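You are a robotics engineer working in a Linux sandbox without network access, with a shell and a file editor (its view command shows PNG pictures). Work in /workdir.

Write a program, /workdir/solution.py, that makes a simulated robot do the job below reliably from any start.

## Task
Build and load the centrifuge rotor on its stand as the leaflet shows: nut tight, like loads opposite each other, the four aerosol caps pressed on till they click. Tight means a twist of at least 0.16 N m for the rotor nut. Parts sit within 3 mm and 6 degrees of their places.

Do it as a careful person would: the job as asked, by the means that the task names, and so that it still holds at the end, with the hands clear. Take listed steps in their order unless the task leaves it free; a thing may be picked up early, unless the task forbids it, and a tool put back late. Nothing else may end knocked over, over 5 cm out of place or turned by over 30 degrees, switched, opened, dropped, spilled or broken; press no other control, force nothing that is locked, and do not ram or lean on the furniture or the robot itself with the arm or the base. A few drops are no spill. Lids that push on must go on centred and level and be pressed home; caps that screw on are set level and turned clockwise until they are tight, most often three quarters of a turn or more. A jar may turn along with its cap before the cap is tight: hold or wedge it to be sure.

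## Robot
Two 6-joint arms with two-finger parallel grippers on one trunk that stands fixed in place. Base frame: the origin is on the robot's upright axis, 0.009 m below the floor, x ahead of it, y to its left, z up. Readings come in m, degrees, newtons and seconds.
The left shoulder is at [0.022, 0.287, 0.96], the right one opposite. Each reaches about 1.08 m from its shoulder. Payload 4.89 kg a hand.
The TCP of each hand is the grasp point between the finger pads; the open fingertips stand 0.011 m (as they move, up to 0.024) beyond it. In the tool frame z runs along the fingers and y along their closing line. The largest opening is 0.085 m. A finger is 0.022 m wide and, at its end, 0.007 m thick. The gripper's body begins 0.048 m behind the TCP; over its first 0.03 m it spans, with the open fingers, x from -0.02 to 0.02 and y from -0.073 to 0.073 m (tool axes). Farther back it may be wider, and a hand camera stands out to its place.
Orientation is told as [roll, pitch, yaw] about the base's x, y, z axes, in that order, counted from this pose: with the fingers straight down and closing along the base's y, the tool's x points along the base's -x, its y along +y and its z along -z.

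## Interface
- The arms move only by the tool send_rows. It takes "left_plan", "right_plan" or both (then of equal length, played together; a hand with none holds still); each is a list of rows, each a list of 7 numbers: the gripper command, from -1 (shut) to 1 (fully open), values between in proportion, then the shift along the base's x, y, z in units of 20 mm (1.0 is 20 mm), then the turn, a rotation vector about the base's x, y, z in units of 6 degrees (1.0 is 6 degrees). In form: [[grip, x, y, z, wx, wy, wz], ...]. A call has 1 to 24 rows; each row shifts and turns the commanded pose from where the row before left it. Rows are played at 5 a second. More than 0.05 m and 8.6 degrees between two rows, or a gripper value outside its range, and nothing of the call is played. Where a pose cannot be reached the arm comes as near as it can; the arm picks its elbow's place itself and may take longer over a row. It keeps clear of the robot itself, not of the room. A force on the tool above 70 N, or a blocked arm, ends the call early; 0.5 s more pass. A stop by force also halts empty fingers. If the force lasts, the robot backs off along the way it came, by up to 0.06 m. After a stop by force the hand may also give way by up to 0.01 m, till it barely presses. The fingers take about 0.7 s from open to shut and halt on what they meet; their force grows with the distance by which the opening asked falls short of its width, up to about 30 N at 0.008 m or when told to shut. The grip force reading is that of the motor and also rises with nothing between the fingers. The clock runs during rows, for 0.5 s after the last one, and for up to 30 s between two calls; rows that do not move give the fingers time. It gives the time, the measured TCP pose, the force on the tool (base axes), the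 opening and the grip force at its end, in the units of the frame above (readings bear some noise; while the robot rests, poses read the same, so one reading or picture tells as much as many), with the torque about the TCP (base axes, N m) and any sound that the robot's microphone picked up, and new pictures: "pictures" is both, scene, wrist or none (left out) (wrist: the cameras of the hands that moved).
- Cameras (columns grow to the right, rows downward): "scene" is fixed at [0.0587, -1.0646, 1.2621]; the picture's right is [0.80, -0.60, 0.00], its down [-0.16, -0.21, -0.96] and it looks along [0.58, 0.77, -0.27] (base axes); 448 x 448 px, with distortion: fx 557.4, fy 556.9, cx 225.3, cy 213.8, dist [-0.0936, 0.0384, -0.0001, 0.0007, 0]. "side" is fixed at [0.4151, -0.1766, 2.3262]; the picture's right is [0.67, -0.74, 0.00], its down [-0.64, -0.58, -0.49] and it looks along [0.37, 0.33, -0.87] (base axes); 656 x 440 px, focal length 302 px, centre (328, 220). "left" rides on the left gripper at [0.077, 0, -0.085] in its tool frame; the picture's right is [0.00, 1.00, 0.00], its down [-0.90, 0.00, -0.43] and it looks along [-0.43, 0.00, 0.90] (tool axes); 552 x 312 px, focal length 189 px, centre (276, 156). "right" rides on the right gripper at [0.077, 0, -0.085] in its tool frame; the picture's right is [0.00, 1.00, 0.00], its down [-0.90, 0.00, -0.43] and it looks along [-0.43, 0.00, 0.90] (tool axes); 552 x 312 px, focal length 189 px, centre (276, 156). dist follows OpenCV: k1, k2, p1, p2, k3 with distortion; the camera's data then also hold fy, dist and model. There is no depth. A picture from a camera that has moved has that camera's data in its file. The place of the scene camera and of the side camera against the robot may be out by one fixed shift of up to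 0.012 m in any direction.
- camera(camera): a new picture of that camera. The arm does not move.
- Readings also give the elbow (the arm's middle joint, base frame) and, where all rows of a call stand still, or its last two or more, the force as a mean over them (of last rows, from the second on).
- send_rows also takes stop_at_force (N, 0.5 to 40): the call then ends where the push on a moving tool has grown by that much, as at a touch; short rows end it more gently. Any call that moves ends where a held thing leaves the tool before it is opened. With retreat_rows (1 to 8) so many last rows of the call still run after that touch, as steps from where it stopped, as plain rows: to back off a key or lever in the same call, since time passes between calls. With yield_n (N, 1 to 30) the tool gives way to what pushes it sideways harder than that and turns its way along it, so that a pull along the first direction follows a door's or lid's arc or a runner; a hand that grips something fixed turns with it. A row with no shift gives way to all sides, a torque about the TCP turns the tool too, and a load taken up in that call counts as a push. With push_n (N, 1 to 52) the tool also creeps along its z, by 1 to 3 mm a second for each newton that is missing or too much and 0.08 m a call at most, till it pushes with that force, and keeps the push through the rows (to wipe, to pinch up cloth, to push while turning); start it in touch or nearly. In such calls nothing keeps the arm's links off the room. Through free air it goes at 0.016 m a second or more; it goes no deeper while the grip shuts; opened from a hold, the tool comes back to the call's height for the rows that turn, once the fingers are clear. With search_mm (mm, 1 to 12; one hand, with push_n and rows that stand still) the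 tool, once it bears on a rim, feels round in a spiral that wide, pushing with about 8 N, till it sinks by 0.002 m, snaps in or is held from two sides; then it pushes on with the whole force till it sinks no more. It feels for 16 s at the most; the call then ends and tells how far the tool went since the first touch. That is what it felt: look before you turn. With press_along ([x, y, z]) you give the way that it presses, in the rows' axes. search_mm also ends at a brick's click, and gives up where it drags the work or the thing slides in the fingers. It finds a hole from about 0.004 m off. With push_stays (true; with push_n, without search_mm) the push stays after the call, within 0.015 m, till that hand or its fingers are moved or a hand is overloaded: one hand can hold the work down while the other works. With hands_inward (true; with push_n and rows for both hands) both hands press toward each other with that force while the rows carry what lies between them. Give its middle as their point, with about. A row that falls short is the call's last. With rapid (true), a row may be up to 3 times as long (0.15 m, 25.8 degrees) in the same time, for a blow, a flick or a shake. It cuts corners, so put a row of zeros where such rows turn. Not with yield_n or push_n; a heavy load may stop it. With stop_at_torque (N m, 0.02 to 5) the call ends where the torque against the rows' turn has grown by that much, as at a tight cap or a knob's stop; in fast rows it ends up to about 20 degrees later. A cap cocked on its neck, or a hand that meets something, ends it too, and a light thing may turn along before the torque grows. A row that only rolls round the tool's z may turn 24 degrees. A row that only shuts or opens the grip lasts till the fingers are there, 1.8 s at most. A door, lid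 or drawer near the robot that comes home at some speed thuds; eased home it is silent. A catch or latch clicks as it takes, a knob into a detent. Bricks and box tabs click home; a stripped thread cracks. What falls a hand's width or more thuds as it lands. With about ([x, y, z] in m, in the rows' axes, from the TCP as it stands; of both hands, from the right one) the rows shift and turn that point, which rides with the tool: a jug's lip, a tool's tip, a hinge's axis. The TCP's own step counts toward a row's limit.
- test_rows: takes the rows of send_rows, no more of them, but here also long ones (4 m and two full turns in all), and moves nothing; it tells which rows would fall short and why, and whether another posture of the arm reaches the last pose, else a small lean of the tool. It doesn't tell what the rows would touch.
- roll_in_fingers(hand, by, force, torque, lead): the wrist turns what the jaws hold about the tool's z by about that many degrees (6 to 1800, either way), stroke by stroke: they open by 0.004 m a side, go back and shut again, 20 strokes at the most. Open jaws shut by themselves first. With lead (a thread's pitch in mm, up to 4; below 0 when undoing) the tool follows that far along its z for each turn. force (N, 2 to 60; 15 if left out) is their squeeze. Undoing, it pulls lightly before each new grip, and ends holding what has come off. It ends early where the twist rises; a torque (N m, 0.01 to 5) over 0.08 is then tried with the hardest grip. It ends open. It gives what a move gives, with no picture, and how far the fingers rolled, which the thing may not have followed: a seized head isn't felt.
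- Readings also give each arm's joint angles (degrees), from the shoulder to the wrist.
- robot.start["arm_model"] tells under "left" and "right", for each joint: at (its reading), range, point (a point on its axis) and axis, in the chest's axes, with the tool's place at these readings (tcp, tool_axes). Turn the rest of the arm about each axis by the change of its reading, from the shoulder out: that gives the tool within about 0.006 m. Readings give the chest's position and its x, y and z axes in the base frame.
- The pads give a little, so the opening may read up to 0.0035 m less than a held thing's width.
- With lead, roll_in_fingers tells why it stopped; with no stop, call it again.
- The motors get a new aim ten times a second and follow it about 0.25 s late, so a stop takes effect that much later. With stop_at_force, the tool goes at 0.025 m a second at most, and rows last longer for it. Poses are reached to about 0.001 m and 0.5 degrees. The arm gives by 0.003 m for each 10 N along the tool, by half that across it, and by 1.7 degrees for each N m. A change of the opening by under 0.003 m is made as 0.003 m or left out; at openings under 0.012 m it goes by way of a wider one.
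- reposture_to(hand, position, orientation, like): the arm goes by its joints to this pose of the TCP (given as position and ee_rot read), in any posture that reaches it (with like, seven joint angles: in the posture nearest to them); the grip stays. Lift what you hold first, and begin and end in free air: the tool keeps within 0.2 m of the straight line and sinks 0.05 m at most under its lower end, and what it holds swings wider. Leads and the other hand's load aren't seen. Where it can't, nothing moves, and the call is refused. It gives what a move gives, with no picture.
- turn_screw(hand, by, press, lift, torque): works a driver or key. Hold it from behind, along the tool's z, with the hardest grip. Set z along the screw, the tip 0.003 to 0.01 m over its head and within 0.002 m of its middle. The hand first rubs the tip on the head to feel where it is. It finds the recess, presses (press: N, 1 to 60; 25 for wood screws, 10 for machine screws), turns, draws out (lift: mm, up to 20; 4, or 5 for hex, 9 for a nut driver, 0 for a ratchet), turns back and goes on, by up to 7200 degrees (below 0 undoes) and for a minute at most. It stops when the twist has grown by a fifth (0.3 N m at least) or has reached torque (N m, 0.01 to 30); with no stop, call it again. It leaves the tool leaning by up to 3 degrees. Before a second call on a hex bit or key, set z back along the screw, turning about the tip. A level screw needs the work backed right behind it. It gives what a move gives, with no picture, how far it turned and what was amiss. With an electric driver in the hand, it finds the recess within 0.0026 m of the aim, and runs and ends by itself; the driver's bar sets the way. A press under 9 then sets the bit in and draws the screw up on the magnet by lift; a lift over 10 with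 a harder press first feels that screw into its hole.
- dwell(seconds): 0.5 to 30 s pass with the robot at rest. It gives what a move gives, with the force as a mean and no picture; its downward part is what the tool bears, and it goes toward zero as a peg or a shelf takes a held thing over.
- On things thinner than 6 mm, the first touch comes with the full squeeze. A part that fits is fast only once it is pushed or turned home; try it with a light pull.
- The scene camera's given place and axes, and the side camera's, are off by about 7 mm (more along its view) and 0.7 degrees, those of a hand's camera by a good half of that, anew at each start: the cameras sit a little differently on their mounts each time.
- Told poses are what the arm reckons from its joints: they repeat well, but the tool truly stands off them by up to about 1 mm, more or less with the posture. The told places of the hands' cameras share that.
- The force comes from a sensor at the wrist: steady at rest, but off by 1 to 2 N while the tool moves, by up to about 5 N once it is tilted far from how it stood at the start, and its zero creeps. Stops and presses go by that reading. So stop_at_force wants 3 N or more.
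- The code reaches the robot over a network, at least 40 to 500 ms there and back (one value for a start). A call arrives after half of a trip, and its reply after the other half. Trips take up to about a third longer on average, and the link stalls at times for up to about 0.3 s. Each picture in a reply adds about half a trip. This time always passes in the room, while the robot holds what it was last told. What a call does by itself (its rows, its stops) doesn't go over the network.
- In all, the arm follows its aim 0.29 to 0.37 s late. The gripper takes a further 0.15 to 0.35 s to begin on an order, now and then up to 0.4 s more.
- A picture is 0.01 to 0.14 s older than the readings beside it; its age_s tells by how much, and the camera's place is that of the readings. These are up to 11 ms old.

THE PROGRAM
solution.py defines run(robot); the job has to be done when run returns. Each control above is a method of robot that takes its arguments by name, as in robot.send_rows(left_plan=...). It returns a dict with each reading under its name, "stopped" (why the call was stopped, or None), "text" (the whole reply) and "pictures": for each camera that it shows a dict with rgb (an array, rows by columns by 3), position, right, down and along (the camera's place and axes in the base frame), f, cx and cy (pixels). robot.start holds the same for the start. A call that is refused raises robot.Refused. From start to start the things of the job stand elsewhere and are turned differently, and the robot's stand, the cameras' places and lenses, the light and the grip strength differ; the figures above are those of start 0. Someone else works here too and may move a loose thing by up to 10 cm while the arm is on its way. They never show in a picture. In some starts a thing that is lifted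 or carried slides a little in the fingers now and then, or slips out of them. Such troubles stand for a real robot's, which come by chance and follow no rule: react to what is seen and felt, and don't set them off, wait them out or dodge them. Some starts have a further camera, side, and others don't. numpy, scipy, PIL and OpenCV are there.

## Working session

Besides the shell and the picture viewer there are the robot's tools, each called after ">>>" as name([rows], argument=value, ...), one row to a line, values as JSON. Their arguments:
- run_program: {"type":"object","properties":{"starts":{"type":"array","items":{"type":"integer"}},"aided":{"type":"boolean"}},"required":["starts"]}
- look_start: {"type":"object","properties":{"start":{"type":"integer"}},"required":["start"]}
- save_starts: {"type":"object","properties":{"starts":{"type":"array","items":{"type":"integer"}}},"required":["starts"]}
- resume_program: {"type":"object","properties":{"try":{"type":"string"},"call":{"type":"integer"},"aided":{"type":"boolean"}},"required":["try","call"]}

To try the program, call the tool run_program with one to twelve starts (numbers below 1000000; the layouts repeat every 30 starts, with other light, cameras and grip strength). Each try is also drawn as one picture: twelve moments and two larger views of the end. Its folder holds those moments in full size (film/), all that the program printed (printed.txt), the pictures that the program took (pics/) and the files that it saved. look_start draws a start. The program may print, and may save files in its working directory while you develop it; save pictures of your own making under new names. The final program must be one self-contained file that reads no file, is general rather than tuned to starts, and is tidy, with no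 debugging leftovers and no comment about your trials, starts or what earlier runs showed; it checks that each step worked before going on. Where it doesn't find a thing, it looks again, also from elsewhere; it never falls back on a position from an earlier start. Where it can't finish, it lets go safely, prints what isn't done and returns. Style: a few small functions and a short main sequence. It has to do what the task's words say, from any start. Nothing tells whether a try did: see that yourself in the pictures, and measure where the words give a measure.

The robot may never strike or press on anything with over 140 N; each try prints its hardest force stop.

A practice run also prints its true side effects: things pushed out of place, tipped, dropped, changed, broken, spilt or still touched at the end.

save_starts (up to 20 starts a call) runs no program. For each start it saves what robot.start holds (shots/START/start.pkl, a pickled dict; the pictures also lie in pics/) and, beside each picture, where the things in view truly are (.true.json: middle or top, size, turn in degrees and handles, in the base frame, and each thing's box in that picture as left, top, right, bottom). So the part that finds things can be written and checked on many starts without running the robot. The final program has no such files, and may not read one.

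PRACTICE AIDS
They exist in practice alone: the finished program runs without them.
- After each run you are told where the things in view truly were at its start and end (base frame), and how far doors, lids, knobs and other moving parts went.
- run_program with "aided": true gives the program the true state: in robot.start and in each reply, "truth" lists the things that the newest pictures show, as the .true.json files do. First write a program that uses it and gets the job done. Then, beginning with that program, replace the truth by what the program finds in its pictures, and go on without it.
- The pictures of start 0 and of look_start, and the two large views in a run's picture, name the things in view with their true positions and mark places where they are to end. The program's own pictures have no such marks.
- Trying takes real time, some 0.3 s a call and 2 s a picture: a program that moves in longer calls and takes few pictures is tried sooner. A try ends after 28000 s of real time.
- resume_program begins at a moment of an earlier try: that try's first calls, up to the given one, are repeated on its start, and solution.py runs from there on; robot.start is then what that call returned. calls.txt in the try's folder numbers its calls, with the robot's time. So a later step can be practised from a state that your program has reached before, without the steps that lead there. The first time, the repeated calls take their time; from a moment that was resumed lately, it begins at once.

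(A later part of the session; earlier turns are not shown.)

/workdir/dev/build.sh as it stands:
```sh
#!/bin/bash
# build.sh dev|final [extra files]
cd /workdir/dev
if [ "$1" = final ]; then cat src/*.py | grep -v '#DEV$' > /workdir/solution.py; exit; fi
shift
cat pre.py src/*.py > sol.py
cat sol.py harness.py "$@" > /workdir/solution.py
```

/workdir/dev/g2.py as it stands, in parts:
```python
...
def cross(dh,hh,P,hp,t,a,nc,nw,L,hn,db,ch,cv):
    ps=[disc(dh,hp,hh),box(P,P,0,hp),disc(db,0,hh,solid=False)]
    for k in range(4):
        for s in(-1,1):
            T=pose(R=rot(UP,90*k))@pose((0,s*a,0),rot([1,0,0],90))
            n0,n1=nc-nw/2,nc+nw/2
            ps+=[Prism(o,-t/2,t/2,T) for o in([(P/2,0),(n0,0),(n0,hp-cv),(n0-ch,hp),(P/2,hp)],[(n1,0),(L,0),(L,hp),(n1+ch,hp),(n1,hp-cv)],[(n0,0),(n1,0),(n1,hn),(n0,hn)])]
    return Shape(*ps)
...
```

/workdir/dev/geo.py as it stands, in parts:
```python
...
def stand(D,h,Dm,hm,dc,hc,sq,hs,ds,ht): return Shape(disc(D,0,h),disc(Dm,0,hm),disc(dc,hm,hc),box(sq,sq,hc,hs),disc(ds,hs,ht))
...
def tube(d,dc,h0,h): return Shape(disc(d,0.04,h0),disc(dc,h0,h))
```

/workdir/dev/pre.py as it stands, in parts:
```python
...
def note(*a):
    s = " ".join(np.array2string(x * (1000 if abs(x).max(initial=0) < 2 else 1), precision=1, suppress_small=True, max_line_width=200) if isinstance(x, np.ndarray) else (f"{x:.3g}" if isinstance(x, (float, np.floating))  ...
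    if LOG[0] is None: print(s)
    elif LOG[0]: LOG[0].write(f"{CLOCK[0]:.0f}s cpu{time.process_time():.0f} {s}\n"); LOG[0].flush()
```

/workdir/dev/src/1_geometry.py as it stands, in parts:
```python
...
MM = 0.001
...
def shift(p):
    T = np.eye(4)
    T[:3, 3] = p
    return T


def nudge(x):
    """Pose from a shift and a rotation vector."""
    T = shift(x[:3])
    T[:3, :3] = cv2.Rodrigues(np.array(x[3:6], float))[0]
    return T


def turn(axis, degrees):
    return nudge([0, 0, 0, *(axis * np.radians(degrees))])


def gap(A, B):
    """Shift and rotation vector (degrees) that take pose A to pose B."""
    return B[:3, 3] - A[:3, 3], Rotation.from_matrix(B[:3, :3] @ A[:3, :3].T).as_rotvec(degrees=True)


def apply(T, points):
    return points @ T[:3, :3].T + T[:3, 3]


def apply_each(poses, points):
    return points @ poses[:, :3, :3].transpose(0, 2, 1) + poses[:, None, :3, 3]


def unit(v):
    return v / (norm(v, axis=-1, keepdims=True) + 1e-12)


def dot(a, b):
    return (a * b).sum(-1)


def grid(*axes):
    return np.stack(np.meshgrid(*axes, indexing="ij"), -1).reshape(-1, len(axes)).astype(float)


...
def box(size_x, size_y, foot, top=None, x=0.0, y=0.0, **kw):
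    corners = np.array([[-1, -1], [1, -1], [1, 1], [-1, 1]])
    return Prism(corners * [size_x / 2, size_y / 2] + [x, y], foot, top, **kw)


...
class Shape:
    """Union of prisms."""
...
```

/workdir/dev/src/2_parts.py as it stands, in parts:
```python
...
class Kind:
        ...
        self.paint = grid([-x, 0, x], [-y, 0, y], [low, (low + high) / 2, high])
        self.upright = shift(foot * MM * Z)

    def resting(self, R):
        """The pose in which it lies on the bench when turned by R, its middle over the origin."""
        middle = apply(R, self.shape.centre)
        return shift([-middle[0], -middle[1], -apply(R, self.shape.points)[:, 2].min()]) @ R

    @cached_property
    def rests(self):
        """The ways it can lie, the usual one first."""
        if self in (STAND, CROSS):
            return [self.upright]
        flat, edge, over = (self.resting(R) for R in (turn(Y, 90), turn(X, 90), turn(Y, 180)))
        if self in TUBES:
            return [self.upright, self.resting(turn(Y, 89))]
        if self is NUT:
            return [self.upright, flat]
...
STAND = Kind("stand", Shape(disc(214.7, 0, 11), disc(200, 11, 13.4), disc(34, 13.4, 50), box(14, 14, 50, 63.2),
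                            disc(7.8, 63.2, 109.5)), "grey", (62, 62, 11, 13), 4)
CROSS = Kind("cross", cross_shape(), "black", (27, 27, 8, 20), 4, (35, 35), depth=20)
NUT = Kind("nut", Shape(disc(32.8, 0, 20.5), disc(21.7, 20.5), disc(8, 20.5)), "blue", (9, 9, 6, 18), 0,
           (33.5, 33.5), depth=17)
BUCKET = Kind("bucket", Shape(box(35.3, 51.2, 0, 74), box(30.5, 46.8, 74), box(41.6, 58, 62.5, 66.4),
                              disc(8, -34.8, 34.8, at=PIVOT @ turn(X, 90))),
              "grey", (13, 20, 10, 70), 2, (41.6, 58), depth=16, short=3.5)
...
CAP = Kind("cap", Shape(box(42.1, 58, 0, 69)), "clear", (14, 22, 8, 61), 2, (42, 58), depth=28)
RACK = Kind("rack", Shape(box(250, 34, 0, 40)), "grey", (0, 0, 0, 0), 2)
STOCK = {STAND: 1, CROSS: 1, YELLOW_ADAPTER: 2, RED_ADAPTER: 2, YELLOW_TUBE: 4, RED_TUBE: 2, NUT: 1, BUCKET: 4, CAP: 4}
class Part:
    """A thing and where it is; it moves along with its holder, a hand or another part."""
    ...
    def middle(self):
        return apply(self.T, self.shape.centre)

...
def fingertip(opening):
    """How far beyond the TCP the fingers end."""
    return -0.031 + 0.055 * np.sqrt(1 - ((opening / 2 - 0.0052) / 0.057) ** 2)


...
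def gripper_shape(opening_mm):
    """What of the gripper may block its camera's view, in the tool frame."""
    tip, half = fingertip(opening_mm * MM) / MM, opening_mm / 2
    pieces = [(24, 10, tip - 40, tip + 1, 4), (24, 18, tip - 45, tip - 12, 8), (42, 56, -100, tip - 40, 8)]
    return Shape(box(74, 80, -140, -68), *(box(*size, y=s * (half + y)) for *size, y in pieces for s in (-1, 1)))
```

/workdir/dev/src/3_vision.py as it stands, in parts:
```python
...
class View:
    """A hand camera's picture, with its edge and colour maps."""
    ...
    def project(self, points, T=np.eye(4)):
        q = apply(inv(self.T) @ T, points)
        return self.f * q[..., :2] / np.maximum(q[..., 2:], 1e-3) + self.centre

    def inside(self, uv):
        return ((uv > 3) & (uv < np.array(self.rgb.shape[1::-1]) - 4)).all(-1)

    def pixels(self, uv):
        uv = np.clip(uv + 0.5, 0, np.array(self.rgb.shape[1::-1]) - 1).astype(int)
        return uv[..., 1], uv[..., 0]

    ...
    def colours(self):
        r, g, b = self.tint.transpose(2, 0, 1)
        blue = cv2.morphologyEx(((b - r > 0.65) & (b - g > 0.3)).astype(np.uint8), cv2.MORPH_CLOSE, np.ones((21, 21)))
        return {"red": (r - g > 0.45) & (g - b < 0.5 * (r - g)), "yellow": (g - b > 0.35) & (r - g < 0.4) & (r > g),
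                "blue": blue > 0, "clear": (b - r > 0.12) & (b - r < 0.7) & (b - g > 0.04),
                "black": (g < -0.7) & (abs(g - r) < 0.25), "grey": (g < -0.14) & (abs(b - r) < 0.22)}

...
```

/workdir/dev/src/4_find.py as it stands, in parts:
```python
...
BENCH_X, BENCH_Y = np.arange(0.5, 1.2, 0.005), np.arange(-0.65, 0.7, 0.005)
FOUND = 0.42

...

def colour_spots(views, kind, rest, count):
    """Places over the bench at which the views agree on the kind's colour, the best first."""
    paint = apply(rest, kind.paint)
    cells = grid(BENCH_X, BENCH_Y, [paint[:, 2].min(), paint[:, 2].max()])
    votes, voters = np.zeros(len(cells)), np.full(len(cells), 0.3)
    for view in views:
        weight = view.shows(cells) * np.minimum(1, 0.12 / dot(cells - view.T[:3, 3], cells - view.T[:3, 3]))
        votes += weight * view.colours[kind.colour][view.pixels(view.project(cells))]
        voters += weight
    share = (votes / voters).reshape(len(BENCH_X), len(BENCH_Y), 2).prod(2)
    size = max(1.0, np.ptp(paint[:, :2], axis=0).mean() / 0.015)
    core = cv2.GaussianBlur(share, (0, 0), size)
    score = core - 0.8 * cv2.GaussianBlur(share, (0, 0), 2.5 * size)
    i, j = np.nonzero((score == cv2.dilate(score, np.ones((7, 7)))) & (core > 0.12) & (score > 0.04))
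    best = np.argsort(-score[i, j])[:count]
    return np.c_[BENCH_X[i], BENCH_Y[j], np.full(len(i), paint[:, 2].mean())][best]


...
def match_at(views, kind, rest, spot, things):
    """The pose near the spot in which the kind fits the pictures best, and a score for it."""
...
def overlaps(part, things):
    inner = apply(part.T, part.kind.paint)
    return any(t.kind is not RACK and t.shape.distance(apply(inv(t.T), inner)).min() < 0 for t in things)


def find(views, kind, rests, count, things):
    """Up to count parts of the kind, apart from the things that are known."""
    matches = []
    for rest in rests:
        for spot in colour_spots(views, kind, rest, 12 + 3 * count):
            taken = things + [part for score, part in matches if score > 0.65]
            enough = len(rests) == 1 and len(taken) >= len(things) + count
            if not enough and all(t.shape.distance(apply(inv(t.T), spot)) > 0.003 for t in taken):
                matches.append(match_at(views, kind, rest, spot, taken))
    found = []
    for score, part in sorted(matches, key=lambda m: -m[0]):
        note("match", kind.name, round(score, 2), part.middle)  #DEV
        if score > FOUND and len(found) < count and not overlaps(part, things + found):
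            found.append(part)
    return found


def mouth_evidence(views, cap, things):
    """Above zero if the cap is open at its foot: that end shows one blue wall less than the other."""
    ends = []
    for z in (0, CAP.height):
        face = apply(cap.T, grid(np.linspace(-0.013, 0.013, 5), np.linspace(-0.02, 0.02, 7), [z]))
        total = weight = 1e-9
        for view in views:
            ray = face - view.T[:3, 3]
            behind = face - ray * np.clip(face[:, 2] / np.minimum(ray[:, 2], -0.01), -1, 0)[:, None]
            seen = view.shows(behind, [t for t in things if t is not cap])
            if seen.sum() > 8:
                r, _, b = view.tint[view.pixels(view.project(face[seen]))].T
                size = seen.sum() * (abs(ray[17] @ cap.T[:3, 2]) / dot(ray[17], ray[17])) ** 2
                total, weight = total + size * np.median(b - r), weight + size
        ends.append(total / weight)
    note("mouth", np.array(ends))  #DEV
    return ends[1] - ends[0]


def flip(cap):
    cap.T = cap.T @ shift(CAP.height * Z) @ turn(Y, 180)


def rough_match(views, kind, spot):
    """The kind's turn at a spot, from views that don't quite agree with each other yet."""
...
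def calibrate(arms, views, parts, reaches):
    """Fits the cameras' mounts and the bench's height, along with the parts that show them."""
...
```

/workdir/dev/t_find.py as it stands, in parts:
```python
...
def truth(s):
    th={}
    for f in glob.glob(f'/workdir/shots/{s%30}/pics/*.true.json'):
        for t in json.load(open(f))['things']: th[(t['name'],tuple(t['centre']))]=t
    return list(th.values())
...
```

View /workdir/view/a.png

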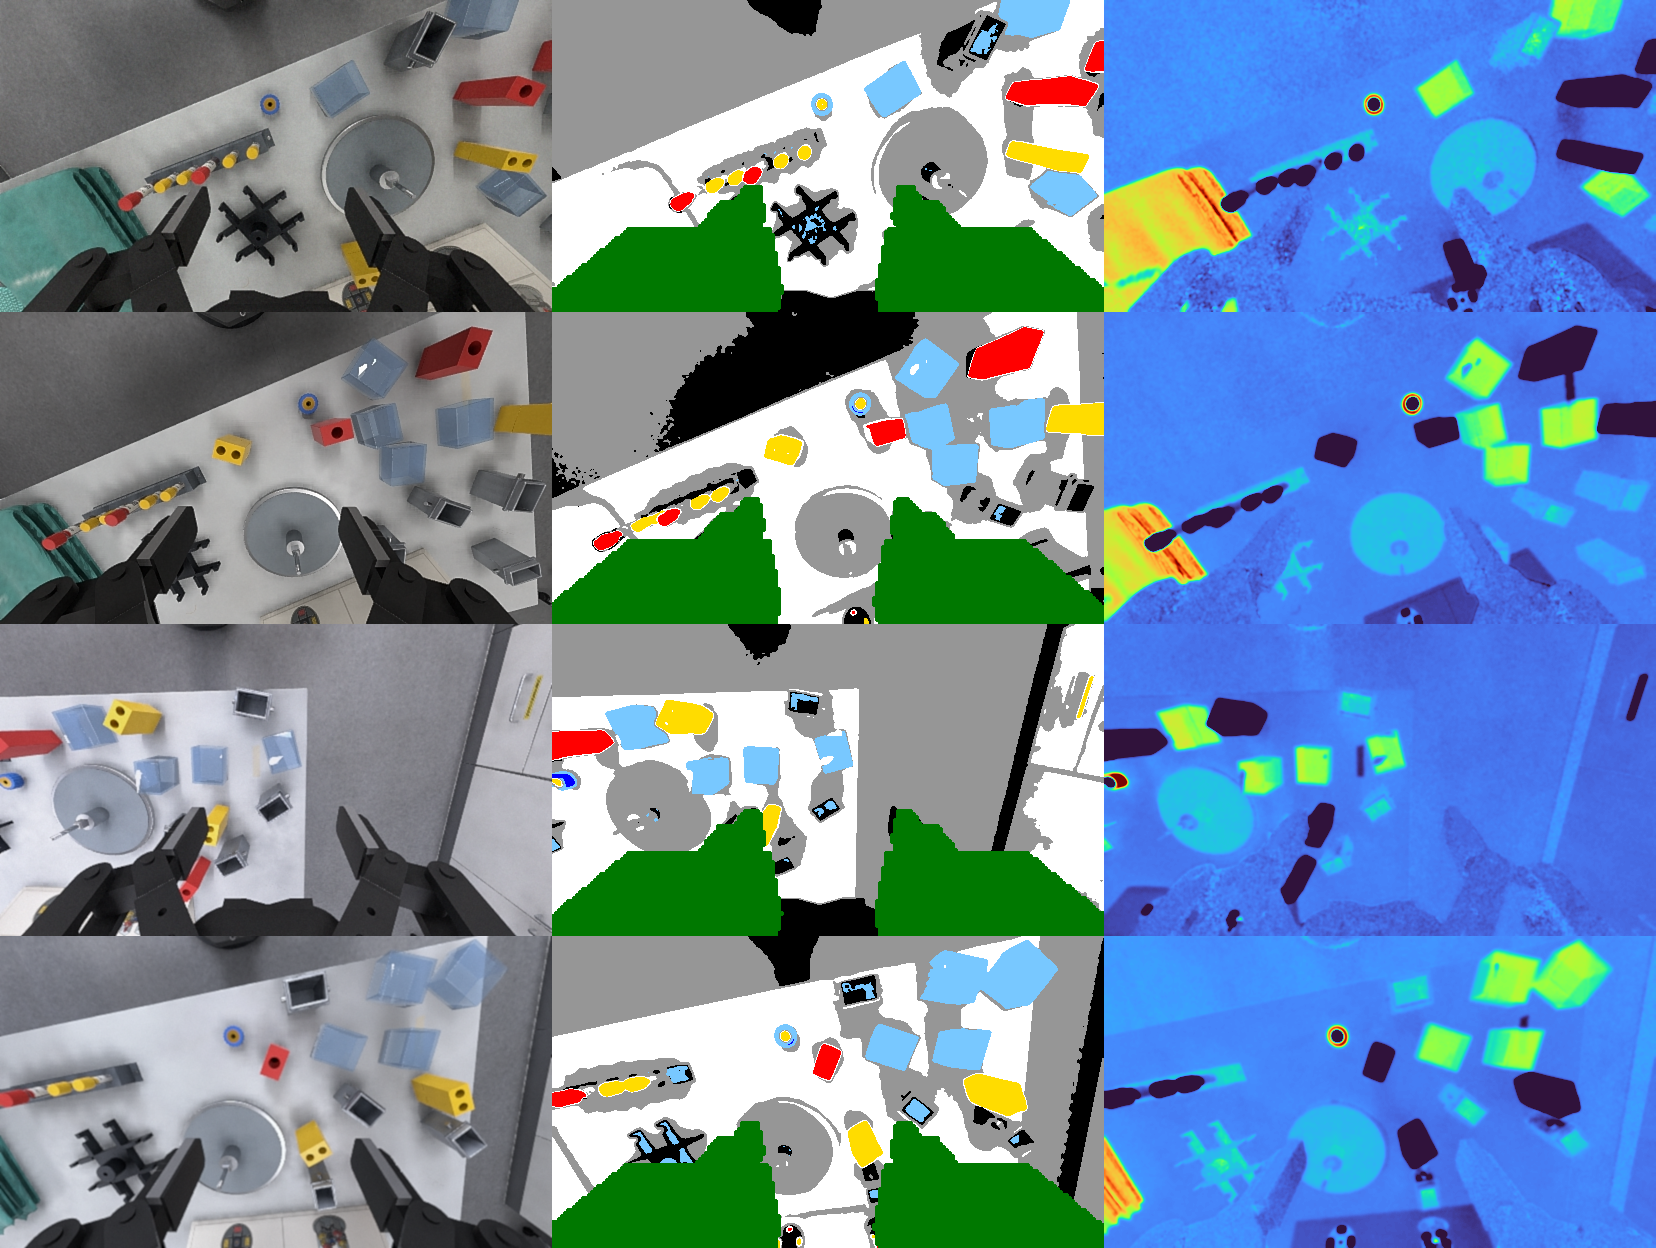

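```bash
cd /workdir/dev/src && python3 - <<'E'
import re
def sub(f,a,b):
    s=open(f).read(); assert a in s,(f,a); open(f,'w').write(s.replace(a,b))
sub('2_parts.py','''    return Shape(box(74, 80, -140, -68), *(''','''    return Shape(box(42, 80, -140, -47), *(''')
sub('3_vision.py','''        blue = cv2.morphologyEx(((b - r > 0.65) & (b - g > 0.3)).astype(np.uint8), cv2.MORPH_CLOSE, np.ones((21, 21)))
''','''        blue = ((b - r > 0.42) & (b - g > 0.24)).astype(np.uint8)
        for contour in cv2.findContours(blue, cv2.RETR_EXTERNAL, cv2.CHAIN_APPROX_SIMPLE)[0]:
            cv2.fillConvexPoly(blue, cv2.convexHull(contour), 1)
''')
sub('3_vision.py','''    @cached_property
    def unblocked(self):''','''    def covered(self, things):
        """The pixels that the things take up."""
        mask = np.zeros(self.rgb.shape[:2], np.uint8)
        for thing in things:
            uv = self.project(thing.shape.points, thing.T)
            if self.inside(uv).any() and abs(uv).max() < 3000:
                cv2.fillConvexPoly(mask, cv2.convexHull(np.round(uv).astype(np.int32)), 1)
        return cv2.dilate(mask, np.ones((5, 5))) > 0

    @cached_property
    def unblocked(self):''')
sub('4_find.py','''def colour_spots(views, kind, rest, count):
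    """Places over the bench at which the views agree on the kind's colour, the best first."""
''','''def colour_spots(views, kind, rest, count, things=()):
    """Places over the bench, other than the things', at which the views agree on the kind's colour."""
    alike = [t for t in things if kind.colour in (t.kind.colour, "grey")]
''')
sub('4_find.py','''        votes += weight * view.colours[kind.colour][view.pixels(view.project(cells))]
        voters += weight
''','''        pixels = view.pixels(view.project(cells))
        free = ~view.covered(alike)[pixels]
        votes += weight * free * view.colours[kind.colour][pixels]
        voters += weight * np.where(free, 1, 0.4)
''')
s=open('4_find.py').read()
a=s.index('def find(');b=s.index('def mouth_evidence')
s=s[:a]+'''def find(views, kind, rests, things):
    """The part of this kind that the views show most clearly besides the known things, or None."""
    best, found = FOUND, None
    for rest in rests:
        for spot in colour_spots(views, kind, rest, 10, things):
            score, part = match_at(views, kind, rest, spot, things)
            note("match", kind.name, round(score, 2), part.middle)  #DEV
            if score > best and not overlaps(part, things):
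                best, found = score, part
            if best > SURE:
                break
    return found


'''+s[b:]
s=s.replace("FOUND = 0.42","FOUND, SURE = 0.42, 0.6")
open('4_find.py','w').write(s)
E
cat > 5_arm.py <<'E'
# ---------------------------------------------------------------- the arms

DOWN = turn(Y, 180)
UPPER_ARM, FOREARM, WRIST_ASIDE, WRIST_LINK, HAND = 0.425, 0.392, 0.134, 0.1, 0.242
LOWEST, HIGHEST = np.array([-80, -40, 14, -50, 22, -170]), np.array([80, 100, 150, 260, 158, 170])


class Trouble(Exception):
    """A step didn't work."""


class Arm:
    def __init__(self, robot, name):
        self.robot, self.name = robot, name
        self.mirror = np.array([1, 1 if name == "left" else -1, 1])
        self.foot = np.add(robot.start["arm_model"][name]["point"][0], robot.start["chest position"])
        self.mount, self.origin = np.eye(4), np.array([0, 0, 0.74])
        self.read(robot.start)
        self.aim, self.arrivals, self.grip = self.told, 1, 1.0

    def read(self, reply):
        self.reply, self.opening = reply, reply[self.name + "_opening"]
        self.force, self.moment = np.array(reply[self.name + "_force"]), np.array(reply[self.name + "_moment"])
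        self.told = shift(reply[self.name + "_position"])
        self.told[:3, :3] = Rotation.from_euler("xyz", reply[self.name + "_ee_rot"], degrees=True).as_matrix()
        self.told = self.told @ DOWN

    @property
    def T(self):
        return shift(-self.origin) @ self.told

    @property
    def shoulder(self):
        return self.foot - self.origin

    @np.errstate(invalid="ignore")
    def joints(self, poses):
        """Joint angles for tool poses, elbow up; NaN where out of reach."""
        x, z = poses[:, :3, 0] * self.mirror, poses[:, :3, 2] * self.mirror
        wrist = (poses[:, :3, 3] - self.shoulder) * self.mirror - HAND * z
        heading = np.arctan2(wrist[:, 1], wrist[:, 0]) + np.arcsin(WRIST_ASIDE / norm(wrist[:, :2], axis=1))
        out = np.c_[np.cos(heading), np.sin(heading), 0 * heading]
        across = np.cross(Z, out)
        link = unit(np.cross(z, across))
        far, high = dot(wrist - WRIST_LINK * link, out), (wrist - WRIST_LINK * link)[:, 2]
        elbow = np.arccos((far ** 2 + high ** 2 - UPPER_ARM ** 2 - FOREARM ** 2) / (2 * UPPER_ARM * FOREARM))
        lean = np.arctan2(far, high) - np.arctan2(FOREARM * np.sin(elbow), UPPER_ARM + FOREARM * np.cos(elbow))
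        pitch = lean + elbow + np.arctan2(link[:, 2], dot(link, out))
        roll = np.arctan2(dot(np.cross(link, x), z), -dot(link, x))
        q = np.degrees(np.c_[-heading, lean, elbow, pitch, np.arccos(-dot(z, across)), roll])
        q[~((q > LOWEST) & (q < HIGHEST)).all(1)] = np.nan
        return q

    def reaches(self, poses):
        return ~np.isnan(self.joints(np.reshape(poses, (-1, 4, 4)))[:, 0])

    def links(self, q):
        """Tool poses for joint angles, and for each some points along the wrist and forearm."""
        swing, lean, elbow, pitch, yaw, roll = np.radians(q).T[..., None]
        out, across = np.cos(swing) * X - np.sin(swing) * Y, np.sin(swing) * X + np.cos(swing) * Y

        def towards(angle):
            return np.sin(angle) * out + np.cos(angle) * Z

        link, forearm = towards(lean + elbow - pitch + np.pi / 2), towards(lean + elbow)
        corner = UPPER_ARM * towards(lean) + FOREARM * forearm - WRIST_ASIDE * across
        z = -np.cos(yaw) * across + np.sin(yaw) * np.cross(across, link)
        x = -np.cos(roll) * link + np.sin(roll) * np.cross(z, link)
        points = [corner + d * link for d in (-0.025, 0.04)] + [corner + d * across for d in (0.06, 0.15)]
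        points += [corner + 0.127 * across - d * forearm for d in (0, 0.07, 0.14, 0.21)]
        poses = np.tile(np.eye(4), (len(q), 1, 1))
        x, z = x * self.mirror, z * self.mirror
        tcp = (corner + WRIST_LINK * link) * self.mirror + HAND * z + self.shoulder
        poses[:, :3] = np.stack([x, np.cross(z, x), z, tcp], 2)
        return poses, np.stack(points, 1) * self.mirror + self.shoulder

    def send(self, steps, **options):
        """Plays steps (shift, turn in degrees) and keeps track of the commanded pose. True if all were played."""
        rows = [[float(v) for v in (self.grip, *(move / 0.02), *(spin / 6))] for move, spin in steps]
        self.read(self.robot.send_rows(**{self.name + "_plan": rows}, **options))
        for move, spin in steps:
            self.move_aim(move, spin)
        move, spin = gap(self.aim, self.told)
        astray = self.reply["stopped"] or "push_n" in options or norm(move) > 0.003
        self.arrivals = 0 if astray else min(self.arrivals + 1, 5)
        self.move_aim(move / max(self.arrivals, 1), spin / max(self.arrivals, 1))
        return not self.reply["stopped"]

    def move_aim(self, move, spin):
        place = self.aim[:3, 3]
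        self.aim = nudge([*(place + move), *np.radians(spin)]) @ shift(-place) @ self.aim

    def follow(self, poses, pace=0.04, **options):
        """Goes through the poses in straight lines. False if something stopped the arm."""
        steps, last = [], shift(-self.origin) @ self.aim
        for pose in poses:
            move, spin = gap(last, pose)
            count = int(max(norm(move) / pace, norm(spin) / 8.4)) + 1
            steps, last = steps + count * [(move / count, spin / count)], pose
        return all(self.send(steps[i:i + 24], **options) for i in range(0, len(steps), 24))

    def stay(self, rows=1, **options):
        return self.send(rows * [(np.zeros(3), np.zeros(3))], **options)

    def set_opening(self, opening):
        """Takes effect with the next rows."""
        self.grip = min(1.0, opening / 0.0425 - 1)

    def look(self):
        return View(self, self.robot.camera(camera=self.name)["pictures"][self.name])


E
cat > 6_plan.py <<'E'
# ---------------------------------------------------------------- planning

HOVER = 0.085
FINGER_PLAY = 0.011
Grasp = namedtuple("Grasp", "T width tilt")
Move = namedtuple("Move", "arm part grasp start goal final")


def raised(T, height):
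    return shift(height * Z) @ T


@lru_cache(None)
def hand_balls(opening):
    """Centres (tool frame) and radii of balls that enclose the hand, with a margin."""
    tip, half = fingertip(opening) / MM, opening / 2 / MM
    one_side = [(grid([-11, -4, 4, 11], [half, half + 7.5], tip - np.array([0, 6, 12, 20, 30])), 0.8),
                (grid([-7, 7], [half + 10], tip - np.array([22, 32])), 6),
                (grid([-12, 0, 12], [half + 7, half + 18], [tip - 45]), 10),
                (grid([-12, 12], [half / 2 + 10, half / 2 + 26, half / 2 + 39], [tip / 2 - 52]), 12),
                (grid([-11, 11], [8, 25, 42, 58], [-58, -78]), 13)]
    body = [(grid([0], [0], [-108, -140, -175]), 44), (grid([0], [0], [-215, -262]), 56),
            (grid([82], [0], [-96]), 27), (grid([-42], [0], [-96]), 24)]
    groups = body + one_side + [(centres * [1, -1, 1], radius) for centres, radius in one_side]
    return np.concatenate([c for c, _ in groups]) * MM, np.concatenate([np.full(len(c), r) for c, r in groups]) * MM


def room_around(centres, radii, things):
    """For rows of balls, how far (up to 3 cm) each row stays from the bench and the things."""
    room = np.minimum(centres[..., 2] - radii, 0.03)
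    for thing in things:
        offset = centres - thing.middle
        near = dot(offset, offset) < (thing.shape.radius + radii + 0.03) ** 2
        if near.any():
            distance = thing.shape.distance(apply(inv(thing.T), centres[near]))
            room[near] = np.minimum(room[near], distance - np.broadcast_to(radii, near.shape)[near])
    return room.min(1)


def clearance(arm, poses, opening, things, held=None):
    """For each tool pose, how clear arm, hand and load are; -1 where out of reach."""
    q, room = arm.joints(poses), np.full(len(poses), -1.0)
    centres, radii = hand_balls(round(opening, 4))
    if held:
        load = apply(held.local, held.shape.points[:120])
        centres, radii = np.r_[centres, load], np.r_[radii, np.zeros(len(load))]
    reached = np.flatnonzero(~np.isnan(q[:, 0]))
    for i in (reached[k:k + 100] for k in range(0, len(reached), 100)):
        wrist = arm.links(q[i])[1]
        room[i] = room_around(np.concatenate([apply_each(poses[i], centres), wrist], 1),
                              np.r_[radii, np.full(wrist.shape[1], 0.06)], things)
    return room


@lru_cache(None)
def grasps(kind):
    """Tool poses in the part's frame, at its top, middle and foot and with every lean about the closing line."""
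    found = []
    yaws = range(0, 90, 15) if kind is CROSS else (0, 90) if kind.folds else (0,)
    for yaw, tilt in product(yaws, range(-170, 181, 10)):
        width = kind.widths[int(yaw == 0)]
        corner = 0.011 * (abs(np.cos(np.radians(tilt))) + abs(np.sin(np.radians(tilt))))
        holds = [(kind.height - kind.depth + corner, 0)] if abs(tilt) <= 70 else []
        if kind is not CROSS and abs(tilt) >= 40 and tilt % 20 == 0:
            holds += [(kind.height - 0.011 if kind in (BUCKET, *TUBES) else kind.height / 2, 0.005)]
        for height, back in holds:
            T = shift(height * Z) @ turn(Z, yaw) @ turn(Y, -tilt) @ DOWN
            found.append(Grasp(T @ shift((0.011 - back - fingertip(width)) * Z), width, tilt))
    return found


def symmetries(kind):
    return np.array([turn(Z, angle) for angle in range(0, 360, 360 // (kind.folds or 24))])


def hold_costs(arms, kind, poses, things):
    """For each pose of a part, arm and grasp: how awkward it is, and under which of the part's symmetries."""
    every = grasps(kind)
    tools = np.array(poses)[:, None, None] @ symmetries(kind) @ np.array([g.T for g in every])[:, None]
    widths = np.broadcast_to(np.array([g.width for g in every])[:, None], tools.shape[:3])
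    lean = np.degrees(np.arccos(np.clip(-tools[..., 2, 2], -1, 1)))
    level = (lean < 62) & (abs(tools[..., 2, 1]) < 0.3)
    costs = np.full((len(arms), *lean.shape), np.inf)
    for (cost, arm), width in product(zip(costs, arms), set(kind.widths)):
        able = level & (widths == width)
        able[able] = arm.reaches(raised(tools[able], HOVER))
        room, q = clearance(arm, tools[able], width + FINGER_PLAY, things), arm.joints(tools[able])
        strain = (lean[able] / 50) ** 2 + (q[:, 5] / 170) ** 6 + (16 / q[:, 2]) ** 2 + abs(q[:, 5]) / 600
        cost[able] = np.where(room > 0, strain + 0.001 / (abs(room) + 0.001), np.inf)
    return costs.min(3).transpose(1, 0, 2), costs.argmin(3).transpose(1, 0, 2)


def free_spots(bench, kind, things):
    """Roomy places among those the parts came from, handy for one arm, the other, and both."""
    cells = grid(BENCH_X[::3], BENCH_Y[::3], [0.01])
    cells = cells[[cv2.pointPolygonTest(bench.area, (x, y), True) > 0.01 for x, y, _ in cells]]
    room = np.min([t.shape.distance(apply(inv(t.T), cells)) for t in things], 0)
    fits = room > kind.shape.radius + 0.008
    cells, room = cells[fits], np.minimum(room[fits], 0.11)
    stretch = [np.maximum(norm((cells - arm.shoulder)[:, :2], axis=1) - 0.78, 0) for arm in bench.arms]
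    aside = 0.1 * norm(cells - bench.stand.middle, axis=1)
    best = {np.argmax(room - s - aside) for s in (*stretch, sum(stretch))} if len(cells) else ()
    return [cells[i] * [1, 1, 0] for i in best]


def plan_move(bench, part, goal, detours):
    """The cost of getting a part to its goal, and the first move: straight there, or to a place in between."""
    kind, things = part.kind, bench.others(part)
    poses = [part.T, raised(goal, kind.short)]
    if detours:
        rests = kind.rests[1:] if kind in TUBES else kind.rests[:3]
        poses += [shift(spot) @ turn(Z, yaw) @ rest for spot in free_spots(bench, kind, things) for rest in rests
                  for yaw in range(0, 360 if rest[2, 2] < 0.5 else 360 // (kind.folds or 360), 30)]
    costs, turns = hold_costs(bench.arms, kind, poses, things)
    flat = costs.reshape(len(poses), -1)
    legs = np.array([(row + flat).min(1) for row in flat]) + 3
    onward = np.where(np.arange(len(poses)) == 1, 0, np.inf)
    for _ in range(3):
        onward = np.minimum(onward, (legs + onward).min(1))
    total = legs[0] + onward
    stop = 1 + total[1:].argmin()
    a, g = np.unravel_index((costs[0] + costs[stop]).argmin(), costs.shape[1:])
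    start, end = (poses[i] @ symmetries(kind)[turns[i, a, g]] for i in (0, stop))
    return total[stop], Move(bench.arms[a], part, grasps(kind)[g], start, end, stop == 1)


def best_move(bench, parts, goal):
    for detours, worst in ((False, 7), (True, np.inf)):
        cost, move = min((plan_move(bench, part, goal, detours) for part in parts), key=lambda plan: plan[0])
        if cost < worst:
            note("plan", move.part.kind.name, cost, move.arm.name, move.grasp[1:], move.start[:3, 3], move.goal[:3, 3], move.final)  #DEV
            return move
    raise Trouble(f"no grasp gets a {parts[0].kind.name} to its place")


def lifted(arm, T, height):
    """The pose raised to a height, and drawn in as far as the arm needs to reach it."""
    inward = unit((arm.shoulder - T[:3, 3]) * [1, 1, 0])
    tries = np.array([shift(d * inward) @ raised(T, max(height - T[2, 3], 0)) for d in np.arange(0, 0.2, 0.004)])
    return tries[arm.reaches(tries).argmax()]


def sweep(arm, A, B):
    """Poses from A to B with the joints turning evenly, one for each row."""
    qa, qb = arm.joints(np.array([A, B]))
    fine = arm.links(np.linspace(qa, qb, 9))[0]
    size = max(max(norm(move) / 0.038, norm(spin) / 8) for move, spin in map(gap, fine, fine[1:]))
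    return arm.links(np.linspace(qa, qb, int(np.ceil(8 * size - 0.02)) + 1))[0][1:]


def route(arm, start, goal, opening, things, held=None):
    """The lowest way from start to goal that keeps well clear of the things."""
    start, end = lifted(arm, start, 0), lifted(arm, goal, 0)
    if not arm.reaches([start, end]).all():
        raise Trouble("a pose is out of reach")
    ends = clearance(arm, np.array([start, end]), opening, things, held)
    best, shortfall = None, 0.012
    for height in np.arange(min(start[2, 3], end[2, 3]), 0.42, 0.03):
        corners = [start, lifted(arm, start, height), lifted(arm, end, height), end]
        if arm.reaches(corners).all():
            way = np.concatenate([[start]] + [sweep(arm, A, B) for A, B in zip(corners, corners[1:])])
            q = arm.joints(way)
            dense = arm.links(np.concatenate([q[:-1] + t * np.diff(q, axis=0) for t in (0.33, 0.67)] + [q]))[0]
            wanted = np.min([room + 0.15 * norm(dense[:, :3, 3] - T[:3, 3], axis=1) - 0.002
                             for room, T in zip(ends, (start, end))] + [np.full(len(dense), 0.018)], 0)
            room = clearance(arm, dense, opening, things, held)
            missing = (wanted - room).max() if room.min() > min(0, ends.min() - 0.001) else np.inf
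            if missing < shortfall:
                best, shortfall = [*way[1:-1], goal], missing
            if shortfall <= 0:
                break
    if best is None:
        raise Trouble("there is no clear way for the arm")
    return best


def camera_pose(point, distance, elevation, azimuth, row=110):
    """The tool pose from which its camera sees the point in the given row of the picture."""
    slant = 25.5 + np.degrees(np.arctan((row - 156) / 189))
    sight = shift(point) @ turn(Z, azimuth) @ turn(Y, elevation - 90) @ shift(distance * Z)
    return sight @ turn(Y, slant) @ DOWN @ shift([-0.077, 0, 0.085])


E
cat > 7_bench.py <<'E'
# ---------------------------------------------------------------- keeping track of the bench

# x, y (mirrored for the right hand), distance, elevation and azimuth of the first looks
SURVEY = [(0.72, 0.35, 0.36, 88, 0), (0.80, 0.25, 0.32, 62, 70), (0.95, 0.38, 0.36, 60, 0),
          (0.92, 0.22, 0.36, 55, -50), (0.80, 0.18, 0.32, 80, -110), (0.95, 0.08, 0.36, 58, -20),
          (0.72, 0.05, 0.34, 88, -15)]
WIDE = 0.085


class Bench:
    """The arms and all that is known about the things on the bench."""

    def __init__(self, robot):
        self.arms = [Arm(robot, "left"), Arm(robot, "right")]
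        self.things, self.stand, self.area = [], None, None

    def others(self, *parts):
        return [t for t in self.things if t not in parts]

    def loose(self, kind=None):
        return [t for t in self.things if t.holder is None and t.kind.depth and kind in (None, t.kind)]

    def carried_by(self, holder):
        return [p for t in self.things if t.holder is holder for p in (t, *self.carried_by(t))]


def travel(bench, arm, goal, first=()):
    """Takes the hand, by way of the first poses, over everything to the goal; the other hand makes room."""
    for other in bench.arms:
        if other is not arm:
            park(bench, other)
    fly(bench, arm, goal, first)


def fly(bench, arm, goal, first=()):
    held = next(iter(bench.carried_by(arm)), None)
    opening = arm.opening if held else max(arm.opening, (arm.grip + 1) * WIDE / 2)
    way = route(arm, first[-1] if first else arm.T, goal, opening, bench.others(held), held)
    if not arm.follow([*first, *way]):
        raise Trouble(f"the {arm.name} arm was stopped on its way: {arm.reply['stopped']}")


def park(bench, arm):
    home = shift(np.array([0.48, 0.52, 0.33]) * arm.mirror) @ DOWN
    if norm(gap(arm.T, home)[0]) > 0.01:
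        fly(bench, arm, home)


def look_around(bench, arm):
    views = []
    arm.set_opening(WIDE)
    for x, y, distance, elevation, azimuth in SURVEY:
        travel(bench, arm, camera_pose([x, y, 0.02] * arm.mirror, distance, elevation, azimuth * arm.mirror[1]))
        views.append(arm.look())
    return views


def look_at(bench, point, distance, elevation, aside=0):
    """A picture of the point by the nearer hand, from as close to the given direction as it can get."""
    arm = min(bench.arms, key=lambda a: norm(point - a.shoulder) + 0.2 * norm(point - a.T[:3, 3]))
    dx, dy, _ = point - arm.shoulder
    changes = sorted(product((0, 0.03, 0.06, 0.1, 0.15), (0, 10, -10, -20, -30), (0, 20, -20, 40, -40)),
                     key=lambda c: c[0] / 0.003 + abs(c[1]) + abs(c[2]) / 2)
    poses = np.array([camera_pose(point, distance + d, elevation + e, np.degrees(np.arctan2(dy, dx)) + aside + a, 95)
                      for d, e, a in changes])
    clear = clearance(arm, poses, WIDE, bench.things) > 0.015
    if not clear.any():
        raise Trouble("no hand can get a look at a place")
    arm.set_opening(WIDE)
    travel(bench, arm, poses[clear.argmax()])
    return arm.look()


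def rack_under(tubes):
    feet = np.array([tube.T[:3, 3] for tube in tubes]) * [1, 1, 0]
    dx, dy, _ = np.linalg.svd(feet - feet.mean(0))[2][0]
    return Part(RACK, shift(feet.mean(0)) @ turn(Z, np.degrees(np.arctan2(dy, dx))))


def take_stock(bench, views, usual=True):
    """Adds the missing parts that the views show, and returns the kinds that are still missing."""
    missing = []
    for kind, count in STOCK.items():
        for _ in range(count - sum(t.kind is kind for t in bench.things)):
            part = find(views, kind, kind.rests[:1] if usual else kind.rests, bench.things)
            if not part:
                missing.append(kind)
                break
            bench.things.append(part)
            tubes = [t for t in bench.things if t.kind in TUBES]
            if len(tubes) == 6 and not any(t.kind is RACK for t in bench.things):
                bench.things.append(rack_under(tubes))
    return missing


def first_stock(bench, views):
    """Calibrates the cameras on the plainest parts, finds all parts and calibrates again on them."""
    marks = [rough_match(views, kind, spot) for kind in (STAND, CROSS, *ADAPTERS)
             for spot in colour_spots(views, kind, kind.upright, STOCK[kind])]
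    calibrate(bench.arms, views, marks, (14, 8, 4, 3))
    calibrate(bench.arms, views, marks, (3, 2))
    for view in views:
        del view.unblocked
    missing = take_stock(bench, views)
    quality = calibrate(bench.arms, views, [t for t in bench.things if t.kind in (STAND, CROSS, *ADAPTERS)], (3, 2, 1.5))
    note("calibrated", quality, *[x for a in bench.arms for x in (a.mount[:3, 3], a.origin)], [k.name for k in missing])  #DEV
    for cap in bench.loose(CAP):
        if mouth_evidence(views, cap, bench.things) < 0:
            flip(cap)
    bench.stand = next((t for t in bench.things if t.kind is STAND), None)
    bench.area = cv2.convexHull(np.array([t.middle[:2] for t in bench.things], np.float32))
    return missing


E
cd ..; cat > t_plan.py <<'E'
from t_find import *
class FakeRobot:
    def __init__(s,k): s.start=pickle.load(open(f'/workdir/shots/{k}/start.pkl','rb'))
def getbench(s):
    b=Bench(FakeRobot(s)); views=[]
    for a,h in zip(b.arms,'lr'):
        for k in range(7):
            pic=pickle.load(open(f'/workdir/runs/008_start{s}/{h}{k}.pkl','rb'))
            a.opening=pic['opening']; a.told=shift(pic['p']); a.told[:3,:3]=pic['R']
            views.append(View(a,pic))
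    return b,views
if __name__=='__main__':
  for s in map(int,sys.argv[1:]):
    b,views=getbench(s); t0=time.process_time(); sc=[]
    sol.note=lambda *a: sc.append(a[1][:1]+a[1][-2:]+str(a[2]) if a[0]=='match' else a[1].round(2)) if a[0]!='calibrated' else note(*a)
    first_stock(b,views); print(s,'t',round(time.process_time()-t0,1),*sc)
    err=[]
    for p in b.things:
        if p.kind not in (NUT,CAP,RACK):
            t=min(truth(s),key=lambda t:norm(t['centre'][:2]-p.middle[:2])); err.append('%.1f'%(1000*norm(t['centre'][:2]-p.middle[:2])))
    print('  err',*err)
    for a in b.arms: a.robot=None; a.reply=None
    pickle.dump(([(t.kind.name,t.T) for t in b.things],b.arms,b.area),open(f'bench{s}.pkl','wb'))
    a=b.arms[s%2]; q=np.array([[10,30,60,120,70,40.],[-20,50,30,100,120,-140]]); assert abs(a.joints(a.links(q)[0])-q).max()<1e-6
E
./build.sh dev; python3 t_plan.py 1 3 6 8 9 24
```

```text
calibrated 0.843 [ 3.3  3.7 -3.9] [ -0.    0.  736.7] [ 1.7 -1.1 -0.4] [  0.   -0.  736.8] ['yellow tube', 'cap']
1 t 8.1 snd0.73 css0.74 yer0.9 yer0.85 rer0.95 rer0.88 ybe0.65 ybe0.59 ybe0.68 ybe0.59 ybe0.27 ybe0.27 rbe0.76 rbe0.72 nut0.76 bet0.67 bet0.62 bet0.71 bet0.24 bet0.27 bet0.15 bet0.13 bet0.2 bet0.16 bet0.68 cap0.34 cap0.73 cap0.34 cap0.83 cap0.34 cap0.81 cap0.34 cap0.14 [0.11 0.2 ] [0.23 0.19] [0.28 0.15]
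  err 1.1 1.5 0.4 0.9 0.2 1.0 0.9 0.8 1.5 0.8 1.1 0.2 0.4 0.8 0.5
calibrated 0.83 [-1.1  3.3  2. ] [ -0.1  -0.  745.4] [4.7 0.4 2.2] [  0.1   0.  745.9] ['bucket']
3 t 7.1 snd0.15 snd0.79 css0.73 yer0.96 yer0.9 rer0.89 rer0.89 ybe0.69 ybe0.66 ybe0.73 ybe0.67 rbe0.61 rbe0.65 nut0.81 bet0.71 bet0.79 bet0.25 bet0.15 bet0.17 bet0.16 bet0.16 bet0.17 bet0.18 bet0.18 bet0.19 bet0.17 cap0.77 cap0.78 cap0.78 cap0.76 [0.3  0.18] [0.28 0.21] [0.28 0.21] [0.1  0.29]
  err 0.5 0.3 0.7 0.7 0.8 0.7 0.5 0.2 0.7 0.6 0.2 0.7 0.5 0.5
calibrated 0.874 [5.2 0.9 7.2] [  0.1  -0.1 730.5] [1.2 1.1 4.9] [ -0.1   0.1 730.1] ['cap']
6 t 7.1 snd0.86 css0.74 yer0.88 yer0.95 rer0.92 rer0.88 ybe0.72 ybe0.67 ybe0.7 ybe0.67 rbe0.69 rbe0.76 nut0.82 bet0.75 bet0.76 bet0.79 bet0.29 bet0.74 cap0.83 cap0.8 cap0.74 cap0.33 [0.22 0.16] [0.09 0.21] [0.2  0.27]
  err 0.2 0.4 0.4 0.5 0.5 0.9 0.5 0.2 0.3 0.4 0.5 0.5 0.7 0.8 0.6 1.0
calibrated 0.801 [-0.4 -3.2 12. ] [  0.2  -0.1 737.1] [-1.4  1.4  3.5] [ -0.2   0.1 737.4] ['stand', 'yellow tube', 'cap']
8 t 9.0 snd0.37 snd0.11 snd0.12 snd0.09 snd0.1 snd0.11 snd0.07 snd0.08 snd0.06 snd0.12 css0.74 yer0.82 yer0.8 rer0.75 rer0.82 ybe0.64 ybe0.69 ybe0.63 ybe0.35 rbe0.66 rbe0.6 nut0.78 bet0.62 bet0.6 bet0.63 bet0.6 bet0.11 bet0.15 bet0.16 bet0.46 bet0.11 bet0.09 bet0.14 bet0.19 bet0.14 bet0.11 bet0.15 bet0.16 bet0.46 bet0.11 bet0.09 bet0.14 bet0.15 bet0.19 bet0.11 cap0.65 cap0.65 cap0.14 cap0.59 cap0.14 [0.22 0.2 ] [0.28 0.18] [0.13 0.3 ]
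  err 0.4 0.3 0.7 0.1 1.3 0.7 0.7 0.2 0.8 0.5 0.2 0.8 0.6 1.6
calibrated 0.776 [ 2.4  1.6 -7. ] [  0.1  -0.1 741.9] [ 0.6  1.2 -8.6] [ -0.    0.1 739.2] ['stand', 'bucket']
9 t 9.9 snd0.05 snd0.33 snd0.05 snd0.06 snd0.15 snd0.07 snd0.12 snd0.09 snd0.12 snd0.13 css0.71 yer0.87 yer0.81 rer0.77 rer0.81 ybe0.62 ybe0.65 ybe0.7 ybe0.68 rbe0.65 rbe0.61 nut0.74 bet0.58 bet0.19 bet0.4 bet0.23 bet0.16 bet0.15 bet0.11 bet0.52 bet0.5 bet0.14 bet0.19 bet0.4 bet0.16 bet0.52 bet0.15 bet0.5 bet0.11 bet0.14 bet0.15 bet0.14 bet0.61 bet0.19 bet0.16 bet0.15 bet0.11 bet0.14 bet0.15 bet0.14 bet0.17 bet0.21 bet0.12 cap0.57 cap0.63 cap0.57 cap0.51 cap0.64 cap0.57 cap0.51 cap0.06 cap0.51 cap0.06 [0.16 0.3 ] [0.11 0.33] [0.26 0.21] [0.04 0.18]
  err 1.0 1.0 0.7 0.1 0.5 0.5 0.5 0.5 0.6 0.5 0.4 0.6 1.4 1.0
calibrated 0.876 [3.3 2.2 5.3] [  0.3  -0.3 730.2] [ 3.8 -0.1  3.3] [ -0.3   0.3 729.9] []
24 t 7.6 snd0.81 css0.65 yer0.91 yer0.88 rer0.92 rer0.92 ybe0.67 ybe0.87 ybe0.65 ybe0.81 rbe0.74 rbe0.8 nut0.74 bet0.76 bet0.7 bet0.71 bet0.14 bet0.15 bet0.13 bet0.16 bet0.13 bet0.13 bet0.13 bet0.14 bet0.68 cap0.75 cap0.73 cap0.68 cap0.72 [0.17 0.18] [0.24 0.15] [0.28 0.17] [0.23 0.13]
  err 0.6 1.0 0.8 0.7 0.4 0.9 0.8 0.1 0.7 1.0 0.5 0.8 0.3 0.6 0.6 0.8
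```

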